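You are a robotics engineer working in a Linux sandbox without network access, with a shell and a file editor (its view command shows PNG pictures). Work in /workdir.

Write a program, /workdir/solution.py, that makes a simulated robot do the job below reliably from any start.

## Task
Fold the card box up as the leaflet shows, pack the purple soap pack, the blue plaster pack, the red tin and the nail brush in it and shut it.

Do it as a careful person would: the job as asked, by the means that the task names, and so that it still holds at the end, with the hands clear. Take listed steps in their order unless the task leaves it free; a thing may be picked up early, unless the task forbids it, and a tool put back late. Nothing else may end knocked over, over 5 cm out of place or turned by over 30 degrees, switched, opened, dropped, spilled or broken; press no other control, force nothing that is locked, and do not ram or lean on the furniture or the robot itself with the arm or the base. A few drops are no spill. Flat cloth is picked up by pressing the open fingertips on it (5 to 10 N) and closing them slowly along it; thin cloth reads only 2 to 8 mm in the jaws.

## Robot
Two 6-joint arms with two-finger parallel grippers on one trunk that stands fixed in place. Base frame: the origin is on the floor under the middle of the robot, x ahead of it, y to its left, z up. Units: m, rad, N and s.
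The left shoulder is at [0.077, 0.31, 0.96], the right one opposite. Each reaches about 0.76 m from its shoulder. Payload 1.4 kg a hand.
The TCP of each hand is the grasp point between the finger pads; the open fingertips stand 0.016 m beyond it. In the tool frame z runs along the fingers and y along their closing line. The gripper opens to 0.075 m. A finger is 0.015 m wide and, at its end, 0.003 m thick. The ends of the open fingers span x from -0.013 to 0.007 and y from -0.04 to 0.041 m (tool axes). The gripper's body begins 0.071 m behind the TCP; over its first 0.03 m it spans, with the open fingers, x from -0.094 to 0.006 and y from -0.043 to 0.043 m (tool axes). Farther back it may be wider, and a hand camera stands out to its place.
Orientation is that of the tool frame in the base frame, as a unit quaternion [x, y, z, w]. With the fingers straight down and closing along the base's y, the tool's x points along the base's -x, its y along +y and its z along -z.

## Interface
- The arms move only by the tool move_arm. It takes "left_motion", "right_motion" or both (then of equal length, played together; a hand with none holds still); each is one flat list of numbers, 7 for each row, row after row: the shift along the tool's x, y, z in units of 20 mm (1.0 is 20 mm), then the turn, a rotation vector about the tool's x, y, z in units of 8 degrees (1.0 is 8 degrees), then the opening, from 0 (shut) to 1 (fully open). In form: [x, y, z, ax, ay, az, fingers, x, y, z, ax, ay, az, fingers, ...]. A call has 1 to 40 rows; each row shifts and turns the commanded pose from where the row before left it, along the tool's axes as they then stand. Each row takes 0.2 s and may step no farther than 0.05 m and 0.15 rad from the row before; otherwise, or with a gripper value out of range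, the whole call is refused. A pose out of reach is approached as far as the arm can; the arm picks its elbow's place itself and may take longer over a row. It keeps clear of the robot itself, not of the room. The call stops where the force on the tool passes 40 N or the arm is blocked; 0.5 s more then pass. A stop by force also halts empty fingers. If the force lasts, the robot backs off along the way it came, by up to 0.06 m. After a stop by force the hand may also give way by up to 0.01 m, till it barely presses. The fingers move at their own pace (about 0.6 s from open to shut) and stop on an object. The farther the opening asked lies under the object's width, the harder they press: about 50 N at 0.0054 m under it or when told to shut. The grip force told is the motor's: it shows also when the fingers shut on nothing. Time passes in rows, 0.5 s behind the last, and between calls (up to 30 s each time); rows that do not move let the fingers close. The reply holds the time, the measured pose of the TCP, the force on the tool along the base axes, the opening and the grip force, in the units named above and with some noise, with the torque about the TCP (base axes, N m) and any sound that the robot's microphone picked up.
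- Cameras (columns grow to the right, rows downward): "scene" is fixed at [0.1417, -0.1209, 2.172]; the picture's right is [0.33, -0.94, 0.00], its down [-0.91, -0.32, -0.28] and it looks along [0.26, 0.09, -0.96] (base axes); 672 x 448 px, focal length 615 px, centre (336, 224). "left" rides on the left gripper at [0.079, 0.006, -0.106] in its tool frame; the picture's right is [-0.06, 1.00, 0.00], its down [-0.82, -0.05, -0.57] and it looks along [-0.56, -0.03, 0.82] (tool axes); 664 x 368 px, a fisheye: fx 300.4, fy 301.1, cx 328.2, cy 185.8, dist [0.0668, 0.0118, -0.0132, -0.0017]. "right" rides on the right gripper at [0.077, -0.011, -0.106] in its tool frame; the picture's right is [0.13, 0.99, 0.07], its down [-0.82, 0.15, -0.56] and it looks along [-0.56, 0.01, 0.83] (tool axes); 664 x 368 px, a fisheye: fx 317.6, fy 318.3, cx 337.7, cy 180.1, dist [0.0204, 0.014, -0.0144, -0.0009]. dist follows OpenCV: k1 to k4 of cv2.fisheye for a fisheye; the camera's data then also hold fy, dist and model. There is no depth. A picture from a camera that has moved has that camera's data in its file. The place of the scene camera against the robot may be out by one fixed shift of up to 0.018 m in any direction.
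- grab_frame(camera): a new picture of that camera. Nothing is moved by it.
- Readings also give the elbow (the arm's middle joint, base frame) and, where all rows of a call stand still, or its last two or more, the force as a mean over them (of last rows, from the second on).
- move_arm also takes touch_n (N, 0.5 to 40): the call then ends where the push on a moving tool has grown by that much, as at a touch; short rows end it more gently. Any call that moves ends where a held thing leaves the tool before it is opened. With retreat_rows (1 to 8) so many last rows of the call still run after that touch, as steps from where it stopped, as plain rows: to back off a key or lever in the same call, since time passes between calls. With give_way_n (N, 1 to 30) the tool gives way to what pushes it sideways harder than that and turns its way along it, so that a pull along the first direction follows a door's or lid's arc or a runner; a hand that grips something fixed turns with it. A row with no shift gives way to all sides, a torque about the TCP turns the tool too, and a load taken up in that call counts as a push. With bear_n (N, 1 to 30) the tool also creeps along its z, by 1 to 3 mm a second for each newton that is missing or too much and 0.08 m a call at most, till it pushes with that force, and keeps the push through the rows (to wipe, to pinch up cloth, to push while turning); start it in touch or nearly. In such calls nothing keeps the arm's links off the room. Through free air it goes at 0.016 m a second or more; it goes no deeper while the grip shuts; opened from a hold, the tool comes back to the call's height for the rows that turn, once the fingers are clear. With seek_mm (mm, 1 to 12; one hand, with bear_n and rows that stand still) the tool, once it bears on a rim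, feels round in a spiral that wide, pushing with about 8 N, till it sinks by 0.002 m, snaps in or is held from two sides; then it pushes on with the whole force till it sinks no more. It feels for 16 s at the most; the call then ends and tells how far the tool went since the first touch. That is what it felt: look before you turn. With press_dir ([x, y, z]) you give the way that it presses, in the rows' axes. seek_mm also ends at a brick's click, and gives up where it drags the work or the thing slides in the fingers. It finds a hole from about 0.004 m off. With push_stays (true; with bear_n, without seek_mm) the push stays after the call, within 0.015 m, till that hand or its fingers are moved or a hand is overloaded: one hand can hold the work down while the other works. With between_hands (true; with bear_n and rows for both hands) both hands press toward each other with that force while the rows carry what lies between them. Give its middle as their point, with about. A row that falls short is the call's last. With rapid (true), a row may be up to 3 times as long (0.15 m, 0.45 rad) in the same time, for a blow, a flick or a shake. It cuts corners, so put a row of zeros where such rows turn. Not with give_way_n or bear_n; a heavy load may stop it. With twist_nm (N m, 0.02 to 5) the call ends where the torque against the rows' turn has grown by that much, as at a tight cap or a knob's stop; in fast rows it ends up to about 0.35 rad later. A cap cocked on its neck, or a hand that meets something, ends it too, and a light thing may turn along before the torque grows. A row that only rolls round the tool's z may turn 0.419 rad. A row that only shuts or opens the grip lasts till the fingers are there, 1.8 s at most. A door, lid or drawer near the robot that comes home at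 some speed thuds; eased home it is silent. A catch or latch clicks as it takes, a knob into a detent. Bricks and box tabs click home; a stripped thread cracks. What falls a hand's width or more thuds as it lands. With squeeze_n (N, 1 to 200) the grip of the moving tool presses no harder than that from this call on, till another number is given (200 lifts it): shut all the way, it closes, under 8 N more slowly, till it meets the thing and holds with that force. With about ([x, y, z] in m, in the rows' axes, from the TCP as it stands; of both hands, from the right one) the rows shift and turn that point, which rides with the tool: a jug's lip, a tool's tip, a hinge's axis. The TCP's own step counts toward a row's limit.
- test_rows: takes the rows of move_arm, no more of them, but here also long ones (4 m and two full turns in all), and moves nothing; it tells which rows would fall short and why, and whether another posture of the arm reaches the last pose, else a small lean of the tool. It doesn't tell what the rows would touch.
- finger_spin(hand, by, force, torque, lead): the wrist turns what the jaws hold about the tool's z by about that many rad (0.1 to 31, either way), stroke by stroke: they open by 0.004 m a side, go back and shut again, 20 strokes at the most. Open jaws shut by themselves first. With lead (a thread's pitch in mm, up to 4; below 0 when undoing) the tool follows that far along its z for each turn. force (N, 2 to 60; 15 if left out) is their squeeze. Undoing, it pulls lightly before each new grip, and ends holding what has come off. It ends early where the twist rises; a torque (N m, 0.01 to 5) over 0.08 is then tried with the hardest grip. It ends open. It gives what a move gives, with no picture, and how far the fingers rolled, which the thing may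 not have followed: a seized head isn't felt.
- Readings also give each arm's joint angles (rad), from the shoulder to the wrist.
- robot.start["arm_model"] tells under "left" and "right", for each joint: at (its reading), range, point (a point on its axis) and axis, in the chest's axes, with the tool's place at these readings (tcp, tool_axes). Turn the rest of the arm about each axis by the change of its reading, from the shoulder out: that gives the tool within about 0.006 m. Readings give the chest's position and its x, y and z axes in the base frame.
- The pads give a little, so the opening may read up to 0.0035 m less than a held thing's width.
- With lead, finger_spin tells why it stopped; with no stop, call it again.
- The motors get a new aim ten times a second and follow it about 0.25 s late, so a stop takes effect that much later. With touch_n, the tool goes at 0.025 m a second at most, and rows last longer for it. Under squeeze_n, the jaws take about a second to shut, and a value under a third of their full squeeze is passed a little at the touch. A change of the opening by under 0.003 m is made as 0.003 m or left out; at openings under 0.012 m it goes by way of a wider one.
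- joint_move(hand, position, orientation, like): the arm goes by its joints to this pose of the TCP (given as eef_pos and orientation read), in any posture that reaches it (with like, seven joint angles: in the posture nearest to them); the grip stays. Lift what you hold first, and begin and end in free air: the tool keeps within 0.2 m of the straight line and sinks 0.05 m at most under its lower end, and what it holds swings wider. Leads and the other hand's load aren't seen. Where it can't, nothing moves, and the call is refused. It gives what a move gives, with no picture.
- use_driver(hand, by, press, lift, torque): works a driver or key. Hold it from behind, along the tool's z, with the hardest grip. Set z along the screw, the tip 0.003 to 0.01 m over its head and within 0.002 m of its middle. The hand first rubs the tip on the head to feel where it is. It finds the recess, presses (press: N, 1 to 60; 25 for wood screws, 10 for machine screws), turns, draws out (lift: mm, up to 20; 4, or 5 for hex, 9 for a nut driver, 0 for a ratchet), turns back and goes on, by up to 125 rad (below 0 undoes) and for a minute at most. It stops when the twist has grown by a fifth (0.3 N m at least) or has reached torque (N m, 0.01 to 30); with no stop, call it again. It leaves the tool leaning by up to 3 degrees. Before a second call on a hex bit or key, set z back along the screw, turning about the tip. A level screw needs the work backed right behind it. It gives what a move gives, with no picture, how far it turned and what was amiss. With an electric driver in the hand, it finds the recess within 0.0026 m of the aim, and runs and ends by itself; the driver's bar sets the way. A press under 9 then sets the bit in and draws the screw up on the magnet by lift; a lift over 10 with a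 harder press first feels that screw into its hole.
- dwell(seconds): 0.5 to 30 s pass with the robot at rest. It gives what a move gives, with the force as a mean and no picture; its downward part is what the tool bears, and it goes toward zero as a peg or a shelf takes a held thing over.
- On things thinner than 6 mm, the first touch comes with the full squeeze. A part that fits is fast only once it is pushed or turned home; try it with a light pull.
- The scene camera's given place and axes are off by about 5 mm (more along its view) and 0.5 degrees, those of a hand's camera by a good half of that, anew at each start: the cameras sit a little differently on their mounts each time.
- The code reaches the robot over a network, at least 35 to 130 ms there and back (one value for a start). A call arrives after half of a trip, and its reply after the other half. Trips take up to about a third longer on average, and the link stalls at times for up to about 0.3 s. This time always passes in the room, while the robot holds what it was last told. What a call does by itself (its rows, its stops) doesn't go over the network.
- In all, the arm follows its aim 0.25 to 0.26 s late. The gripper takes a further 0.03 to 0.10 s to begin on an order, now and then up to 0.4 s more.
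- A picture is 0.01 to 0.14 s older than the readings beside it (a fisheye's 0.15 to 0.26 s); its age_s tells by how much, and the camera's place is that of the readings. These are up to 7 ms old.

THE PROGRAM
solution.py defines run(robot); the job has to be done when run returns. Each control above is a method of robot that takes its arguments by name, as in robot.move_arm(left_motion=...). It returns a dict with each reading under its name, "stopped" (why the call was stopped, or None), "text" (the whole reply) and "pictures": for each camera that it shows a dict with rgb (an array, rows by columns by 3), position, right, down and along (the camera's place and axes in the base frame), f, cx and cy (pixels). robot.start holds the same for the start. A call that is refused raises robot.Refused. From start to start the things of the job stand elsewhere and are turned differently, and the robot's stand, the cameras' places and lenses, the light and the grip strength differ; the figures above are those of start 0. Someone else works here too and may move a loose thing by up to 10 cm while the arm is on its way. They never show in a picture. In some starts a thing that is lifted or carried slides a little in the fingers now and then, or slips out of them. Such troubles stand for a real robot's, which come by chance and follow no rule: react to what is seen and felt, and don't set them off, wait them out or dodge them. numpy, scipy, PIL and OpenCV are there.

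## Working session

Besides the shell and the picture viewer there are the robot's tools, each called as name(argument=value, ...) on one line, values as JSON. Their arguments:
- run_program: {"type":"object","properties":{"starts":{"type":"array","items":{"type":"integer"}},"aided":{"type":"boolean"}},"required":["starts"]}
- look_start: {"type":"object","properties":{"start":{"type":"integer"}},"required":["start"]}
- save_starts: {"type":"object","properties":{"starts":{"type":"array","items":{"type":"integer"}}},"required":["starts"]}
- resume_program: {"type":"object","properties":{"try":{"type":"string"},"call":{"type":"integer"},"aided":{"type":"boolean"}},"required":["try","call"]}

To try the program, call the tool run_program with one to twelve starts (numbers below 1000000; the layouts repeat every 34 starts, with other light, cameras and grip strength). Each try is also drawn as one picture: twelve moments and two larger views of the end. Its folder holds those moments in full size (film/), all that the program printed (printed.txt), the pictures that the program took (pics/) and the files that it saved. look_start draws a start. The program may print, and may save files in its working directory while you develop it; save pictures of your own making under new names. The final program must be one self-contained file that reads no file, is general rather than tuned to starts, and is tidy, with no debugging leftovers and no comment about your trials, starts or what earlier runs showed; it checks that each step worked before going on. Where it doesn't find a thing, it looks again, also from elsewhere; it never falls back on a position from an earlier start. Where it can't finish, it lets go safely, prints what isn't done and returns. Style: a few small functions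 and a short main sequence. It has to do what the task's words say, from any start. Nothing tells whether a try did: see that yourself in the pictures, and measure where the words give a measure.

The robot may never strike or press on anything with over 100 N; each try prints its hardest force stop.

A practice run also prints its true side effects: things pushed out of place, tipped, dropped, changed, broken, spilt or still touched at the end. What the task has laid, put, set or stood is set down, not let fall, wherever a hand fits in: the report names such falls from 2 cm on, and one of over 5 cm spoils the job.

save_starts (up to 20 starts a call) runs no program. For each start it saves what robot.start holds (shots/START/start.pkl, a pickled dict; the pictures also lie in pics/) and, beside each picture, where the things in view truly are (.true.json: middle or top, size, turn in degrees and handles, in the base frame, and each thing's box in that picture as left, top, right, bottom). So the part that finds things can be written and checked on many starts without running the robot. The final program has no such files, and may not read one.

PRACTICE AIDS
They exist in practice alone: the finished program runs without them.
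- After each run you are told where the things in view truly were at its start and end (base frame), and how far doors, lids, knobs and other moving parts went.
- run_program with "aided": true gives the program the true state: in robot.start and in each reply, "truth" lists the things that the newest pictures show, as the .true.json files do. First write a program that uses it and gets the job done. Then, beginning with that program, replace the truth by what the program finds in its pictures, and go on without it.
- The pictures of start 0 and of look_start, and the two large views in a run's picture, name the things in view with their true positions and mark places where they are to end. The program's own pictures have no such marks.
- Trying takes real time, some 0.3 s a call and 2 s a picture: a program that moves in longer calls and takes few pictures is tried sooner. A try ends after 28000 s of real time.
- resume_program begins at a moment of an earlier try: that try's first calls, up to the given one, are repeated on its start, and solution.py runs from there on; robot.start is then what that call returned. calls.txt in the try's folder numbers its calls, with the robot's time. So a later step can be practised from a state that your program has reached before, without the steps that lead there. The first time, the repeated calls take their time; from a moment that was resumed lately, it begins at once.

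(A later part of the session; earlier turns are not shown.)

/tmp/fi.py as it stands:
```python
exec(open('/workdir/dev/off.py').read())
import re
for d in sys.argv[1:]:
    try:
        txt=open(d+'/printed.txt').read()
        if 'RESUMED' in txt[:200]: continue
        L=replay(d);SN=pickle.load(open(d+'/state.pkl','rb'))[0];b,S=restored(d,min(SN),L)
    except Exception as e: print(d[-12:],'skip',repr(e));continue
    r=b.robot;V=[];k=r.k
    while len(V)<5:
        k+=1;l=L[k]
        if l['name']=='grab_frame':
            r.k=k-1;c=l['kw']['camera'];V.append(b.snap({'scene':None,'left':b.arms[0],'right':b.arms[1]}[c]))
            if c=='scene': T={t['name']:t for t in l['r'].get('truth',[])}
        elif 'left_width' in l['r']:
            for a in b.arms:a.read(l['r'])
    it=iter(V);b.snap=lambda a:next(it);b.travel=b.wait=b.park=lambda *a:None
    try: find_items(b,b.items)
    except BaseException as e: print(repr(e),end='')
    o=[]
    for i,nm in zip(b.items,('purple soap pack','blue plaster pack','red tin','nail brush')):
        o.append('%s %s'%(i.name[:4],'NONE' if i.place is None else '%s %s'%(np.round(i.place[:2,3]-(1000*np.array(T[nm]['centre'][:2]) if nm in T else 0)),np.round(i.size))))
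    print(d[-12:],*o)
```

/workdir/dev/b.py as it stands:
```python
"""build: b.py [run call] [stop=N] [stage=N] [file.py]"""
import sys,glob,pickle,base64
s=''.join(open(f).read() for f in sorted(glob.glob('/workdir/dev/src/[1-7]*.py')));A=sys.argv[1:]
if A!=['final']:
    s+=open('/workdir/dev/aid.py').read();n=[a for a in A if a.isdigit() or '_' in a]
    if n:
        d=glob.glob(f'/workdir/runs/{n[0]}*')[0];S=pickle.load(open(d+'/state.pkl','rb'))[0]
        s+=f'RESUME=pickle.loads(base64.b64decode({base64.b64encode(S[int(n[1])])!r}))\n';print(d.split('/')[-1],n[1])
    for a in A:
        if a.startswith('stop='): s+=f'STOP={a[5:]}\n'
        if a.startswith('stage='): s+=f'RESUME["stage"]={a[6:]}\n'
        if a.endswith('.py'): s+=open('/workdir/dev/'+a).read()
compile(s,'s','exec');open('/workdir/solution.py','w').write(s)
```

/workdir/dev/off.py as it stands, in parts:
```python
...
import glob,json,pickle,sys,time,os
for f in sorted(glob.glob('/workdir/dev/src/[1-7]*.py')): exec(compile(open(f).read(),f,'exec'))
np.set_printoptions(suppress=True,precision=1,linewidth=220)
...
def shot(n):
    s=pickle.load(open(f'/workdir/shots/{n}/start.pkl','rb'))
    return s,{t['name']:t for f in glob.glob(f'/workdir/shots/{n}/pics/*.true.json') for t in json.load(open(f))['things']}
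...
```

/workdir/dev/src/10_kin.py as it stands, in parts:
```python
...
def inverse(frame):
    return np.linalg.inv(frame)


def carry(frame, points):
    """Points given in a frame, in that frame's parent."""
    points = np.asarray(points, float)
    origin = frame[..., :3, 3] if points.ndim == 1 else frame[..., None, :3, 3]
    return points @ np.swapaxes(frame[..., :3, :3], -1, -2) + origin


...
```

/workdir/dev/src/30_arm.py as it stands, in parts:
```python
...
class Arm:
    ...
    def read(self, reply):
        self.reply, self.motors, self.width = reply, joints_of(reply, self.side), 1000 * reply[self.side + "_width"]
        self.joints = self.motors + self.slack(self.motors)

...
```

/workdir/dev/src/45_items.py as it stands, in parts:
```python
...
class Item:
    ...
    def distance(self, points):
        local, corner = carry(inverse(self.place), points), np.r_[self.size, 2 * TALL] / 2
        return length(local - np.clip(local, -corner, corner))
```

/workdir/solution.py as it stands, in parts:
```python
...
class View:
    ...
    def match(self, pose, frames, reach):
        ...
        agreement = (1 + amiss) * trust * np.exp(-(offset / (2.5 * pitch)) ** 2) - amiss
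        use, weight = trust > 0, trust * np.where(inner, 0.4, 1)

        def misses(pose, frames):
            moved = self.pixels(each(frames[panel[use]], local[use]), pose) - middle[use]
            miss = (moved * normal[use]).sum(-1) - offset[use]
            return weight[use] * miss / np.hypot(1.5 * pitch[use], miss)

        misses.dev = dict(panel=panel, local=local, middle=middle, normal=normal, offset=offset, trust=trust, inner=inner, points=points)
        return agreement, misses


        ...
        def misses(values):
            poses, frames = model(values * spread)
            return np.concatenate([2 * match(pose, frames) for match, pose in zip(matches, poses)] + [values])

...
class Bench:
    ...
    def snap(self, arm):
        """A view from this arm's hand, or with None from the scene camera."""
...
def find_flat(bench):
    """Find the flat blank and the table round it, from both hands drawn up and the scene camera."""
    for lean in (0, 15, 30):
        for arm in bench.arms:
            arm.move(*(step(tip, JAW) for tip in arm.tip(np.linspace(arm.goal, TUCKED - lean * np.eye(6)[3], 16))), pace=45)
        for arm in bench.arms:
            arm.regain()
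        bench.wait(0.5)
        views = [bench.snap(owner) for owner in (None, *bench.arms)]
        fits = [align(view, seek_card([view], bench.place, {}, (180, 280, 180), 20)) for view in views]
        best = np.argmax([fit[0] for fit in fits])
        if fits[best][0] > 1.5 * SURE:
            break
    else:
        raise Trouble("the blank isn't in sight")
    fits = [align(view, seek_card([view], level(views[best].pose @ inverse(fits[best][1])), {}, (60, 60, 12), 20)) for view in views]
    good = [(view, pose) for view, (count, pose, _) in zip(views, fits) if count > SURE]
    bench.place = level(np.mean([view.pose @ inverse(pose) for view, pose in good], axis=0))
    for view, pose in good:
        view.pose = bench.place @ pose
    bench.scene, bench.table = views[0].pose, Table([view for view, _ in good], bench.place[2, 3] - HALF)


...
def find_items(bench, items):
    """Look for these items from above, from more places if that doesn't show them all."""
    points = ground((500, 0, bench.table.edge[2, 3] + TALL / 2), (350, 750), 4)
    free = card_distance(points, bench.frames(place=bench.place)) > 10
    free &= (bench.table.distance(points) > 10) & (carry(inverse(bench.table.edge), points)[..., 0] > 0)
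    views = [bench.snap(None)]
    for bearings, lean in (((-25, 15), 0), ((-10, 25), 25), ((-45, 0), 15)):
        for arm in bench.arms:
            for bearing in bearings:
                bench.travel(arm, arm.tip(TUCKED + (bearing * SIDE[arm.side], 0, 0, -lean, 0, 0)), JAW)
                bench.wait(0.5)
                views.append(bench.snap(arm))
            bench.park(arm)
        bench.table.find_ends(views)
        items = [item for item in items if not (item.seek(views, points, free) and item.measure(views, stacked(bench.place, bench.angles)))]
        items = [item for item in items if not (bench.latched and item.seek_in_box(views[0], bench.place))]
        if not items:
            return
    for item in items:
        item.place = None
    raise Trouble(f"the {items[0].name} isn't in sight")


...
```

View /workdir/v/m.png

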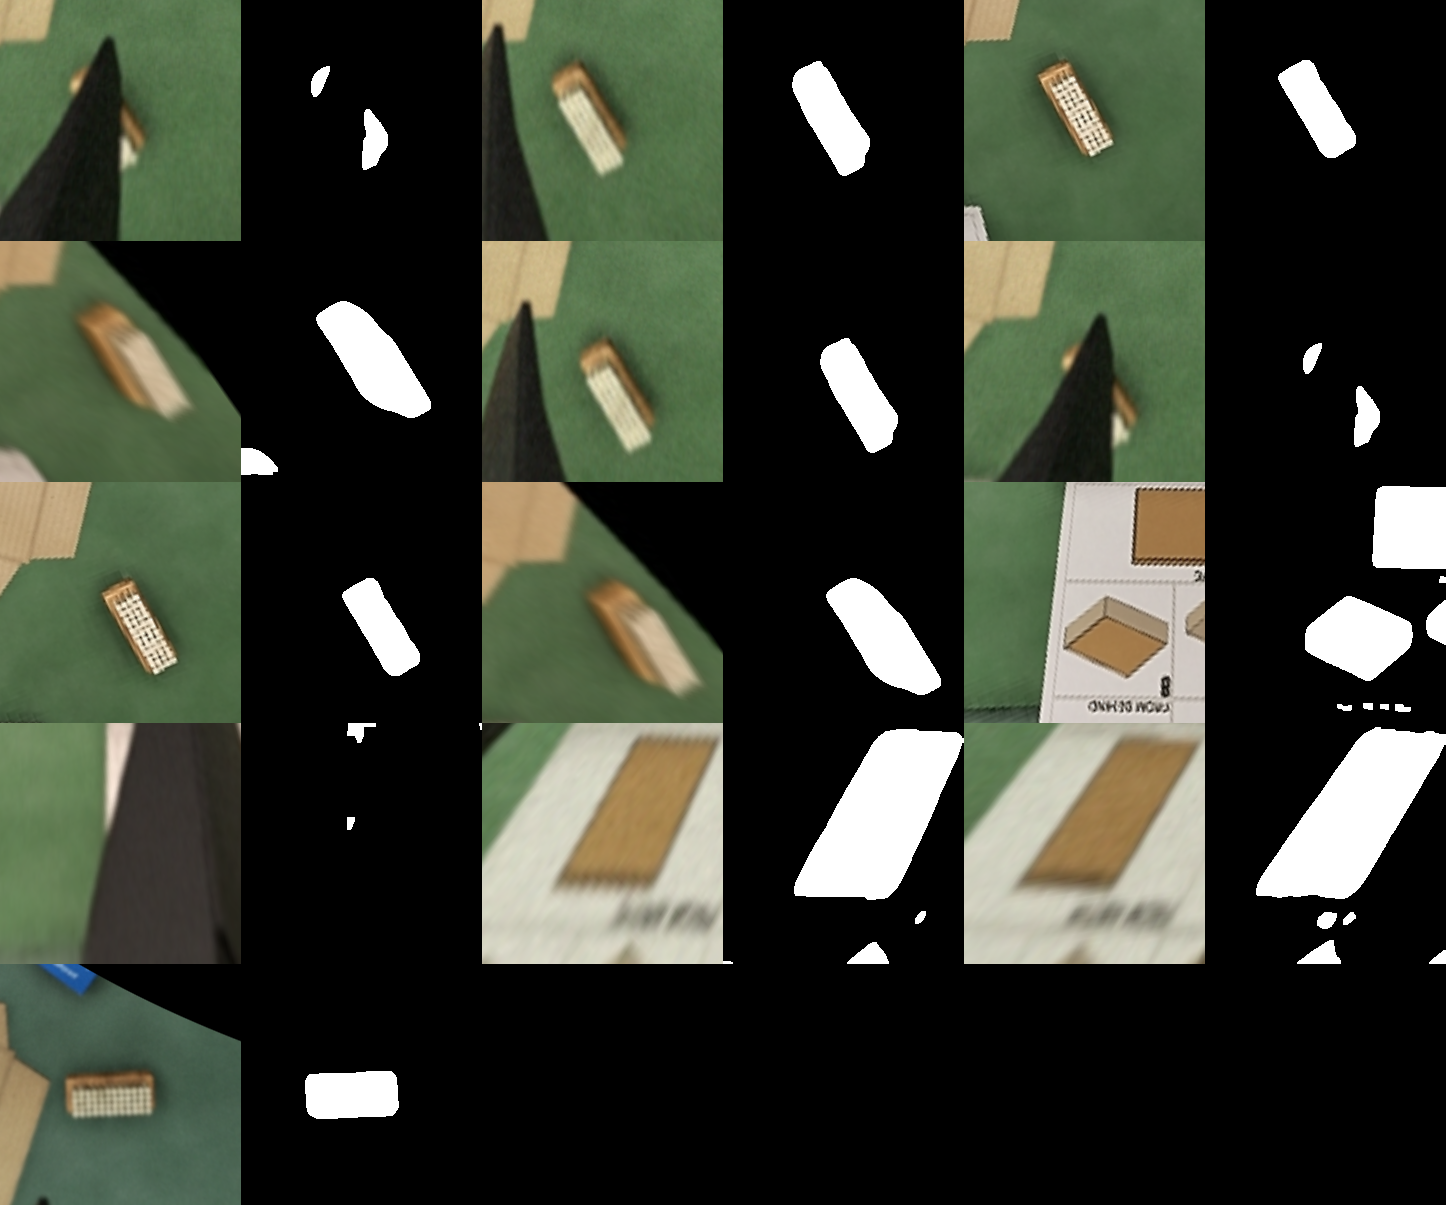

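```bash
cd /workdir/dev; cat > /tmp/ed.py <<'E'
import sys;sys.path.insert(0,'/workdir/dev'); from rep import rep
rep('45','"nail brush": ((82, 32)','"nail brush": ((84, 34)','"soap pack": ((73, 47)','"soap pack": ((75, 48)','"plaster pack": ((74, 47)','"plaster pack": ((76, 47)')
rep('65','''    free &= (bench.table.distance(points) > 10) & (carry(inverse(bench.table.edge), points)[..., 0] > 0)
''','''    behind, beside, _ = np.moveaxis(carry(inverse(bench.table.leaflet), points), -1, 0)
    free &= ((behind < -5) | (abs(beside) > 220)) & (carry(inverse(bench.table.edge), points)[..., 0] > 0)
''')
E
./py /tmp/ed.py; ./py /tmp/fi.py /workdir/runs/09[589]_start* 2>&1 | cut -c1-170 | grep -E "NONE|start1(12|30|35)"; ./py - <<'E'
exec(open('/workdir/dev/off.py').read())
import collections
S=collections.defaultdict(list)
for n in range(34):
    s,T=shot(n)
    for k,t in T.items():
        if 'size' in t: S[k].append(t['size'])
for k,v in S.items():
    if len(v)>20: print(k,len(v),1000*np.min(v,0),1000*np.max(v,0))
E
cat src/72_fold.py src/78_shut.py
```

```text
095_start112 soap [-3.  1.] [80. 52.] plas [-15.  -3.] [77. 44.] tin [-5.  0.] [54. 52.] nail [-14.  -5.] [94. 36.]
099_start130 soap [14. -7.] [74. 46.] plas [14. -9.] [83. 49.] tin [ 6. -6.] [47. 47.] nail [6. 1.] [81. 36.]
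099_start135 soap [1. 9.] [79. 51.] plas [-20.   2.] [71. 46.] tin [3. 0.] [50. 49.] nail [-17.  -8.] [82. 34.]
card box 34 [193. 163.   3.] [193. 163.   3.]
purple soap pack 34 [67. 43. 21.] [78. 50. 24.]
card box inside 34 [166. 126.] [166. 126.]
blue plaster pack 34 [69. 43. 19.] [80. 50. 22.]
red tin 34 [47. 47. 18.] [54. 54. 22.]
nail brush 34 [76. 30. 21.] [89. 35. 25.]


# ---------------------------------------------------------------- folding

PIN = 3  # how far from the crease the inner finger pins a panel


def on_face(radius, angle):
    return radius * cos(angle) - HALF * sin(angle), radius * sin(angle) + HALF * cos(angle)


def crack(bench, name):
    """Pin a panel by its crease with one finger, clamp its edge with the other and rock it, so that it stays up a little more."""

    def way(along, flip, tilt):
        pose = astride(name, along, 0, flip)
        return [pose(DEPTH[name] + 14, -HALF, -48, -8), pose(3, 6, 42, tilt), pose(0, 70, 50, 0)]

    plan = bench.choose(product((-40, 0, 40), (1, -1), (46, 55)), way, [{name: 0}] * 2, lambda along, flip, tilt: abs(along) / 80 - tilt / 2,
                        on=carry(CREASE[name], 70 * X))
    arm, (along, flip, most), rest = plan.arm, plan.option, bench.angles[name]
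    pose, span = astride(name, along, 0, flip), (DEPTH[name] - PIN) * cos(rest)

    def at(tilt, jaw, force):
        lever = -flip * span * (0.5 if tilt > -1 else 0.25)
        return step(bench.place @ pose(*on_face(PIN, rest + tilt + 3), span, tilt), jaw, -force * Z, lever)

    bench.begin(plan, 50)
    meet_edge(bench, arm, name, pose, flip, DEPTH[name] * cos(rest + 8) / cos(8), span + 2 + rest / 2, -8)
    arm.move(at(-3, span + 2, 24 - rest / 3), pace=2)
    arm.grip(0, 13)
    for tilt in np.linspace(2, most, 7):
        arm.move(at(tilt, 0, 24 - tilt / 7), pace=2)
        if arm.width < span - 14:
            raise Trouble("the fingers lost the card's edge")
    bench.wait(15)
    bench.angles[name] = springs_to(rest + most + 3) + 5
    arm.move(at(bench.angles[name] - rest, 0, 21), pace=4)
    arm.release(50, span + 12)
    bench.end(plan, name)


def bend(bench, name):
    """Take a wall by its faces and bend it over in the jaws."""
    foot = CREASE[name][:3, 3]
    grasp = Grasp(bench, [name], 20, (-40, 0, 40), lambda most: [{name: angle} for angle in np.linspace(86, most, 4)], (140, 128, 116), on=foot)
    grasp.lead(grasp.states, 3, foot)
    bench.wait(10)
    grasp.lead(grasp.states[-2::-1], 1, foot)
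    bench.angles[name] = springs_to(grasp.most)
    grasp.drop(name)


def raise_side(bench, name):
    if bench.angles[name] < 40:
        crack(bench, name)
    if bench.angles[name] > 26:
        bend(bench, name)


def tipped(name, angle):
    """The blank rolled up about this crease, with the crease's panel flat on the table."""
    return {name: angle, "tipped": rolled(name, angle)}


def tip_over(bench, name):
    """Take the blank by a side and roll it up over a panel that stays flat on the table. The other side has to be pinned for that."""
    walls, at, spots = [side for side in SIDES if side != name], carry(CREASE[name], 45 * X if name in SIDES else 58 * X), ()
    if name in SIDES:
        bench.angles[name], spots = 0, carry(CREASE[name], [(18, along, HALF) for along in (0, 30, -30, 55, -55)]).tolist()

    def course(most):
        return [tipped(name, angle) | {side: wall for side in walls if spots} for angle, wall in np.linspace((0, 112), (most, 55), 6)]

    grasp = Grasp(bench, walls, 34, (-45, -20, 0, 20, 45), course, (105, 95, 85) if spots else (90, 80), on=at, spots=spots)
    if spots:
        bench.press(grasp.arm.other, grasp.plan.pin)
    grasp.lead(grasp.states[1:], (1, 3, 4, 4, 4) if spots else 3, CREASE[name][:3, 3] if spots else at)
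    bench.wait(20)
    bent = [name, ("wing", name[1])] if spots else [name]
    bench.angles |= dict.fromkeys(bent, springs_to(grasp.most) + 4)
    grasp.lead(grasp.states[4:2:-1], 1)
    if spots:
        grasp.unpin(grasp.states[3])
    grasp.lead(grasp.states[2::-1], 1)
    grasp.drop(*bent, *walls)


def ray(angle):
    return np.array([cos(angle), 0, sin(angle)])


def spots_near(point, ys=(-160, -110, -40, 0, 40, 110, 170, 210, 250)):
    return sorted(product((-50, 0, 50), ys), key=lambda spot: length(spot - point[:2]))


def flatten(bench, name, most):
    """Plough a standing wall over and press it down, so that it springs back to upright."""
    depth, rest, crease = DEPTH[name], bench.angles[name], CREASE[name]
    course = np.linspace(rest, most, 9)

    def stroke(along, heading, steepest, slant):
        """Poses and forces in the crease's frame; the side of the fingers that meets the wall overhangs by slope."""
        flank = atan(max(0.95 * cos(heading), 0) + 0.2 * abs(sin(heading)), 1)
        for angle in course:
            slope = min(steepest, angle - 25)
            tip = depth * ray(angle) - 17 * ray(max(angle, 90 + slope)) + 5 * ray(angle - 90) + along * Y
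            aslant = max(0, 105 + slope - angle)
            force = ray(angle + 90 + aslant) * strain(name, angle, rest) / ((depth - 17 * (aslant < 10)) * cos(min(aslant, 70)))
            yield shift(*tip) @ turn(Y, flank - slope) @ turn(X, slant) @ turn(Z, 180 + heading) @ DOWN, force

    def way(*option):
        tips = [crease @ tip for tip, _ in stroke(*option)][::2]
        return tips + [shift(*(12 + 0.3 * max(75 - rest, 0)) * crease[:3, 0] + up * Z) @ tips[0] for up in (0, 45)]

    states = [{"tilt": name in WINGS, name: angle} for angle in course[::2]]
    options = product((0, 15 * name[1]) if name in WINGS else (-25, 25), range(-120, 121, 20), (25, 40), (-25, 0, 25))
    spots = spots_near(carry(crease, -110 * X), (170, 210, 240) if name in WINGS else (-40, 0, 40, 110, -110))
    plan = bench.choose(options, way, states, lambda _, heading, slope, slant: abs(heading) / 30 - slope / 15 + abs(slant) / 12,
                        on=carry(crease, -5 * X), spots=spots)
    bench.begin(plan, 0, partial(bench.press, force=1.5 * crease[:3, 0] - FIRM * Z))
    arm, at = plan.arm, bench.place @ crease
    path = [step(at @ tip, 0, at[:3, :3] @ force) for tip, force in stroke(*plan.option)]
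    arm.move(step(bench.place @ plan.way[-2], 0))
    arm.move(*path, pace=7)
    if most > 120:
        arm.insist(at[:3, :3] @ ray(most + 76))
    bench.wait(25)
    back = [tip for (tip, _, _), angle in zip(path, course) if angle > 65][::-1]
    arm.move(*(step(tip, 0) for tip in back), step(shift(*10 * at[:3, 0] + 50 * Z) @ back[-1], 0), pace=12)
    bench.angles[name] = max(82, springs_to(most) + 5)
    bench.angles |= {ear: -12 for ear in EARS if PARENT[ear] == name and most > 140}
    if name in WINGS:  # these are hard to judge from afar
        bench.look(arm, name)
    nearby = bench.angles[name] if name in WINGS else np.inf
    bench.end(plan, name)
    bench.angles[name] = min(bench.angles[name], nearby)


BLADE = np.array([(x, y * t, -h) for h, t, xs in ((0, 2, (6, -5)), (20, 5.5, (6, -24))) for x in xs for y in (1, -1)])


def fold_ear(bench, name, most):
    """Sweep an ear round with the shut fingers, while the other hand holds its wall."""
    _, s, end = name
    rest, wall = bench.angles[name], PARENT[name]
    course = np.linspace(rest, most, 9)
    ears = [bench.frames({name: angle, wall: 86})[name] for angle in course]

    def stroke(heading, follow, toward, lean):
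        for angle, ear in zip(course, ears):
            normal = ear[:3, 2]
            style = turn((-sin(toward), cos(toward), 0), lean) @ turn(Z, 90 * end + heading + follow * s * end * (angle - 90)) @ DOWN
            blade = carry(style, BLADE)
            tip = carry(ear, (40, -s * end * 38, -HALF)) - blade.mean(0) - normal * ((blade - blade.mean(0)) @ normal).max()
            yield shift(*tip) @ style, normal * (angle - max(rest, springs_to(angle))) / 45

    def way(*option):
        tips = [tip for tip, _ in stroke(*option)][::2]
        return tips + [shift(*-14 * ears[0][:3, 2] * (1, 1, 0) + up * Z) @ tips[0] for up in (0, 45)]

    leans = [(0, 0), *product(range(0, 360, 45), (15, 30))]
    options = [(heading, follow, *lean) for heading, follow, lean in product(range(-90, 91, 30), (0, 0.6), leans)]
    grips = [[clasp(30, -s * end * along, slant, flip) for slant in sorted(range(-60, 61, 10), key=abs) for flip in (1, -1) if slant * flip < 50]
             for along in (25, 40, 55)]
    holds = [[bench.frames({wall: 86})[wall] @ grip for grip in row if clears_ears(grip)] for row in grips]
    plan = bench.choose(options, way, [{name: angle} for angle in course[::2]],
                        lambda heading, follow, _, lean: abs(heading) / 15 - 3 * follow + lean / 8,
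                        [bench.lid_arm() if end > 0 else bench.lid_arm().other], spots=holds)
    bench.begin(plan, 0, bench.clamp)
    path = [step(bench.place @ tip, 0, bench.place[:3, :3] @ force) for tip, force in stroke(*plan.option)]
    plan.arm.move(step(bench.place @ plan.way[-2], 0))
    plan.arm.move(*path, pace=7)
    bench.wait(20)
    plan.arm.move(*(step(tip, 0) for tip, _, _ in path[:4:-1]), step(shift(z=50) @ path[4][0], 0), pace=12)
    bench.angles[name] = springs_to(most) + 5
    bench.end(plan, name, wall)


ROLL = ("front", "rim", "inner")
TABS = [(x, -82, 0) for x in (-60, 60)]


def curl(bench, name):
    """Twist the inner wall, which stands out into the air, with the front wall nearly on the table."""
    rest, foot = bench.angles["front"], CREASE["front"][:3, 3]

    def course(most):
        stages = (rest, 0), (25, 45), (15, 85), (15, most), (20, springs_to(most)), (rest - 10, springs_to(most) + 5)
        return [{"front": low, name: angle} for low, angle in stages]

    grasp = Grasp(bench, ["inner"], 52, (-25, 0, 25), course, (108, 100), on=foot)
    grasp.lead(grasp.states[1:4], 1, foot)
    bench.wait(10)
    grasp.lead(grasp.states[4:])
    bench.angles |= grasp.states[-1]
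    grasp.drop("front", name)


def roll_front(bench):
    """One finger raises the front wall and rolls it over the ears, till the jaws are round both layers."""
    crease, (front, rim, inner) = CREASE["front"], (bench.angles[part] for part in ROLL)
    stages = [(front, rim, inner, -55, 0, 0), (70, rim, inner, -55, 0.7, 0.5), (86, rim, inner, -45, 0.8, 1.5), (82, 62, 45, -35, -0.5, 2.5),
              (80, 68, 57, None, -1, 4), (81, 72, 70, None, -1, 3), (84, 72, 83, None, 0, 0)]

    def stroke(slant, flip):
        pose = astride("front", 0, slant, flip)
        for *angles, tilt, inward, down in stages:
            face = inverse(crease) @ bench.frames(dict(zip(ROLL, angles)))["inner"]
            tip, width = carry(face, (33, 0, -HALF)), 55
            if tilt is None:
                span = 22 * ray(angles[0]) + HALF * X - tip
                width, tilt = length(span), min(atan(span[2], span[0]), angles[0] - 90)
            yield pose(tip[0], tip[2], width, tilt), width, crease[:3, :3] @ (-inward, 0, -down)

    def way(*option):
        tips = [point[0] for point in stroke(*option)]
        foot = astride("front", 0, *option)(-21, 7, 24, 0)
        return tips + [foot] + [shift(*crease[:3, :3] @ (out, 0, up)) @ tips[0] for out, up in ((35, 0), (55, 50))]

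    states = [dict(zip(ROLL, stage)) for stage in stages] + [LOCKED]
    plan = bench.choose(product((-20, 0, 20), (1, -1)), way, states, lambda slant, flip: abs(slant) / 5, on=TABS, spots=[(0, y) for y in (30, 45, 60)])
    bench.begin(plan, 50, partial(bench.press, force=-2 * Y - FIRM * Z))
    arm, inward = plan.arm, bench.place[:3, 1]
    arm.move(step(bench.place @ plan.way[-2], 50))
    for k, (tip, width, force) in enumerate(stroke(*plan.option)):
        arm.move(step(bench.place @ tip, width * (width > 12), bench.place[:3, :3] @ force, -plan.option[1] * width / 2), pace=5, squeeze_n=30)
        if arm.width < 1:
            raise Trouble("the fingers slid off the wall")
        if k > 2:
            arm.insist(inward, 3, 2)
            arm.insist(-inward, 3, 2)
    arm.move(step(arm.pose, 24, 2 * inward))
    return plan


def rim_presses():
    """Poses with the flat of a finger on top of the rolled wall."""
    styles = sorted(product((-40, -20, 0, 20, 40), (45, 55, 65), (-30, 0, 30), (1, -1)), key=lambda s: abs(s[0]) / 2 + abs(s[1] - 57) + abs(s[2]) / 3)
    hands = np.array([turn(Z, 90 + toward) @ turn(Y, lean) @ turn(X, slant) @ shift(-4, 0, -12) @ turn(Z, 90 * flip) @ DOWN
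                      for toward, lean, slant, flip in styles])
    return [shift(x, -76, 55) @ hands for x in (-50, 50, -62, 62, -74, 74)]


def straddle_front(bench):
    """Put the jaws round a front wall that stands rolled already."""

    def way(slant, flip):
        return [astride("front", 0, slant, flip)(-32, z, 44, 0) for z in (7, 90)]

    plan = bench.choose(product((-20, 0, 20), (1, -1)), way, [{}], lambda slant, flip: abs(slant) / 5, on=TABS, spots=rim_presses(), late=True, back=50)
    bench.begin(plan._replace(pin=None), 44)
    plan.arm.move(step(bench.place @ plan.way[0], 44), pace=10)
    return plan


def lock_front(bench, name):
    """Pinch the foot of the rolled wall together and seat its tabs. Where they drag on the bottom, pinch again lower down."""
    plan = (straddle_front if sum(bench.angles[part] for part in ROLL) > 240 else roll_front)(bench)
    arm, pose, jaw = plan.arm, astride("front", 0, *plan.option), 24
    bench.angles |= LOCKED
    for _ in range(5):
        arm.move(step(arm.target, jaw, arm.load[:3]), step(bench.place @ pose(3 - jaw, 6, jaw, 0), jaw, 2 * bench.place[:3, 1] - 4 * Z), pace=5)
        arm.insist(-Z, tries=3)
        arm.move(step(arm.pose, jaw), step(bench.place @ pose(-8, 4, 10, 0), 0, -3 * Z), pace=3, squeeze_n=30)
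        bench.wait(4)
        if arm.width < 11:
            break
        jaw = arm.width + 5
    seat_tabs(bench, arm)
    arm.release(75, JAW)
    bench.end(plan._replace(pin=None), name, *SIDES, *EARS[2:])


def seat_tabs(bench, holder):
    """The other hand presses on the rolled wall, while this one holds its foot, till the tabs click into the bottom."""
    arm = holder.other
    if arm.load.any():
        arm.lift()
    pin = bench.find_pin(arm, rim_presses(), [{}], bench.place, holder.balls(holder.joints), back=50)[1]
    bench.press(arm, pin, -4 * Z, 50)
    for force, jaw in ((9, 13), (13, 13), (13, 0), (17, 13), (17, 0), (21, 13), (21, 16)):
        if not bench.latched and arm.lag[2] > -15:
            arm.move(step(arm.target, 2, -force * Z, at=carry(arm.target, -12 * Z)))
            holder.grip(jaw, 30)
    arm.move(step(arm.pose, 2), step(shift(z=10) @ arm.pose, 2), step(bench.place @ bench.over(pin, 50), 2), pace=10)
    bench.park(arm)


def twist(bench, name, most):
    """Crease a panel of the raised lid by turning it in the jaws, while the other hand pins the bottom."""
    states = [{name: angle} for angle in (*np.linspace(50, most, 4), springs_to(most) + 5)]
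    stand_level(bench)
    grasp = Grasp(bench, [name], 22, (0, 25 * name[1]) if name in WINGS else (-30, 0, 30), lambda _: states, pinned=True,
                  arms=[bench.lid_arm()], spots=[(0, 0), (0, -20), (0, -40)])
    grasp.lead(states)
    bench.angles |= states[-1]
    grasp.drop(name)


# ---------------------------------------------------------------- shutting

SWING = [{"back": 90, "lid": angle} for angle in (30, 45, 58)]


def swing_lid(bench):
    """One hand braces the front wall. The other, wide open, pushes the back wall up with one finger and tips the lid over with the other."""
    arm, frames = bench.lid_arm(), bench.frames()
    lid = np.linspace(frames["lid"][:3, 3], frames["flap"][:3, 3])
    low = lid[-1, 2] < 125
    start = lid[-1, 1] - 30 if low else lid[lid[:, 2] < 125, 1].max() + 30
    jaws = [73] * 4 + [73 * (not low)] * 3

    def plough(lean, slant, flip):
        course = [(84, 35, lean), (84, 35, 54), (84, 35, 42), (start + 25 - 100 * low, 35, lean)]
        course += [(start + back, z, lean) for back, z in ((25 * (not low), 35), (55, 35), (70, 70))]
        return [shift(0, y, z) @ turn(Z, 90) @ turn(Y, tilt) @ turn(X, slant) @ shift(-jaw / 2) @ turn(Z, -90 * flip) @ DOWN
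                for (y, z, tilt), jaw in zip(course, jaws)]

    def brace(lean, slant, heading):
        tip = shift(0, -86, 25) @ turn(Z, -90) @ turn(Y, lean) @ turn(X, slant) @ turn(Z, heading) @ DOWN
        return [tip] * len(SWING) + [shift(0, -out, up) @ tip for out, up in ((20, 0), (40, 125))]

    plan = bench.choose(product((62, 70), range(-40, 41, 20), (1, -1)), plough, SWING, lambda lean, slant, flip: abs(slant) / 10 - lean / 3, [arm])
    prop = bench.choose(product((35, 50), (-20, 0, 20), range(-180, 180, 30)), brace, SWING, lambda lean, slant, heading: abs(slant) / 10,
                        [arm.other], False)
    bench.begin(prop, 0)
    bench.approach(arm, plan.way[-1], jaws[-1])
    (*_, stop, before, over), tips, back = bench.place @ prop.way, bench.place @ plan.way, bench.place[:3, 1]
    arm.other.move(step(before, 0), step(stop, 0), pace=10)
    arm.move(*(step(tip, jaw) for tip, jaw in zip(tips[:2:-1], jaws[:2:-1])), pace=12)
    bench.angles |= SWING[-1]
    for tip in tips[:3]:
        together({arm: [step(tip, 73, -3.5 * back)], arm.other: [step(stop, 0, 3 * back)]}, pace=6)
    together({arm: [step(arm.target, 73, -2 * Z)], arm.other: [step(stop, 0)]}, pace=6)
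    arm.other.move(step(before, 0), step(over, 0), pace=10)
    if length(arm.lag) > 14:
        raise Trouble("the lid doesn't swing over")


def bear_down(bench, arm):
    """Hold the lid down till its crease has set. Gives the angle by which it is felt to stand open."""
    arm.insist(-Z, 1)
    bench.wait(30)
    bench.angles |= {"back": 88, "lid": 92, "flap": 88}
    return max(arm.lag[2] / 2, 0)


def tuck_flap(bench):
    """The free hand rests one fingertip on the lid and leads the flap in behind the front wall with the other.
    Then it turns that finger away and presses the lid down flush."""
    backstop = bench.lid_arm()
    points = [(62, 35, 0, 28, 60), (66, 6, 0, 28, 60), (72, 6, 0, 28, 60), (78, 6, 0, 28, 60), (80, 6, 0, 22, 66), (80, 6, 0, 10, 74),
              (82, 6, 0, -8, 74), (90, 6, 0, -12, 74), (90, 6, 50, -12, 74), (56, 45, 30, 28, 60)]

    def way(pitch, flip):
        return [bench.frames({"back": 90, "lid": lid, "flap": 0})["flap"] @ shift(out - 65.5, 0, -HALF - up) @ turn(-Y, 90 + lean)
                @ shift(z=-jaw / 2) @ clasp(0, 0, 180 + pitch, flip) for lid, out, up, lean, jaw in points]

    plan = bench.choose(product(range(-30, 31, 15), (1, -1)), way, [{"lid": point[0]} for point in points], lambda pitch, flip: abs(pitch) / 10,
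                        [backstop.other], False)
    arm = plan.arm
    bench.approach(arm, plan.way[-1], 60)
    back = bench.place[:3, 1]
    for tip, (lid, out, _, lean, jaw) in zip(bench.place @ plan.way, points[:-2]):
        squeeze = (out < 10) * (4 if lean > 25 else 2) * back
        together({arm: [step(tip, jaw, squeeze - (lid - 58) / 8 * Z)], backstop: [step(backstop.target, 73, -squeeze)]}, pace=6)
        if arm.lag[2] > 14:
            raise Trouble("the lid doesn't go down")
        if lid == 66:
            arm.insist(back, 3, 3)
    ajar = bear_down(bench, arm)
    together({arm: [step(bench.place @ plan.way[-2], 74)], backstop: [step(backstop.target, 73)]}, pace=8)
    backstop.release(60, 73)
    bench.end(plan, "lid")
    bench.angles["lid"] -= ajar


def press_lid(bench):
    """Press the lid down flush with the walls."""
    idle = bench.lid_arm()
    pin = bench.find_pin(idle.other, [(0, -45, 52)], [FLAT], bench.place)[1]
    bench.press(idle.other, pin, 0 * Z)
    ajar = bear_down(bench, idle.other)
    bench.end(Plan(0, idle, None, None, pin), "lid")
    bench.angles["lid"] -= ajar
```

```bash
cd /workdir/dev; cat > /tmp/ed.py <<'E'
import sys;sys.path.insert(0,'/workdir/dev'); from rep import rep
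rep('65','''    views = [bench.snap(None)]
''','''    views = [bench.snap(owner) for owner in (None, *bench.arms)]
''')
rep('40','''        misses.dev = dict(panel=panel, local=local, middle=middle, normal=normal, offset=offset, trust=trust, inner=inner, points=points)
''','')
rep('off.py',"exec(compile(open(f).read(),f,'exec'))","exec(compile(open(f).read().replace('        return agreement, misses','        misses.dev = dict(panel=panel, local=local, middle=middle, normal=normal, offset=offset, trust=trust, inner=inner, points=points);return agreement, misses'),f,'exec'))")
E
./py /tmp/ed.py; ./py b.py final; wc /workdir/solution.py; head -40 /workdir/solution.py; grep -nE "truth|open\(|pickle|\.dev" /workdir/solution.py
```

```text
 1892 12613 96212 /workdir/solution.py
import re
from collections import namedtuple
from contextlib import suppress
from functools import partial
from itertools import product

import cv2
import numpy as np
from scipy.ndimage import gaussian_filter
from scipy.optimize import least_squares
from scipy.spatial.distance import cdist
from scipy.spatial.transform import Rotation


class Trouble(Exception):
    """A step went wrong."""


# ---------------------------------------------------------------- poses (mm, degrees; single or stacked)

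X, Y, Z = np.eye(3)
DOWN = np.diag([-1.0, 1.0, -1.0, 1.0])


def sin(degrees):
    return np.sin(np.radians(degrees))


def cos(degrees):
    return np.cos(np.radians(degrees))


def atan(y, x):
    return np.degrees(np.arctan2(y, x))


def length(v):
    return np.linalg.norm(v, axis=-1)
```

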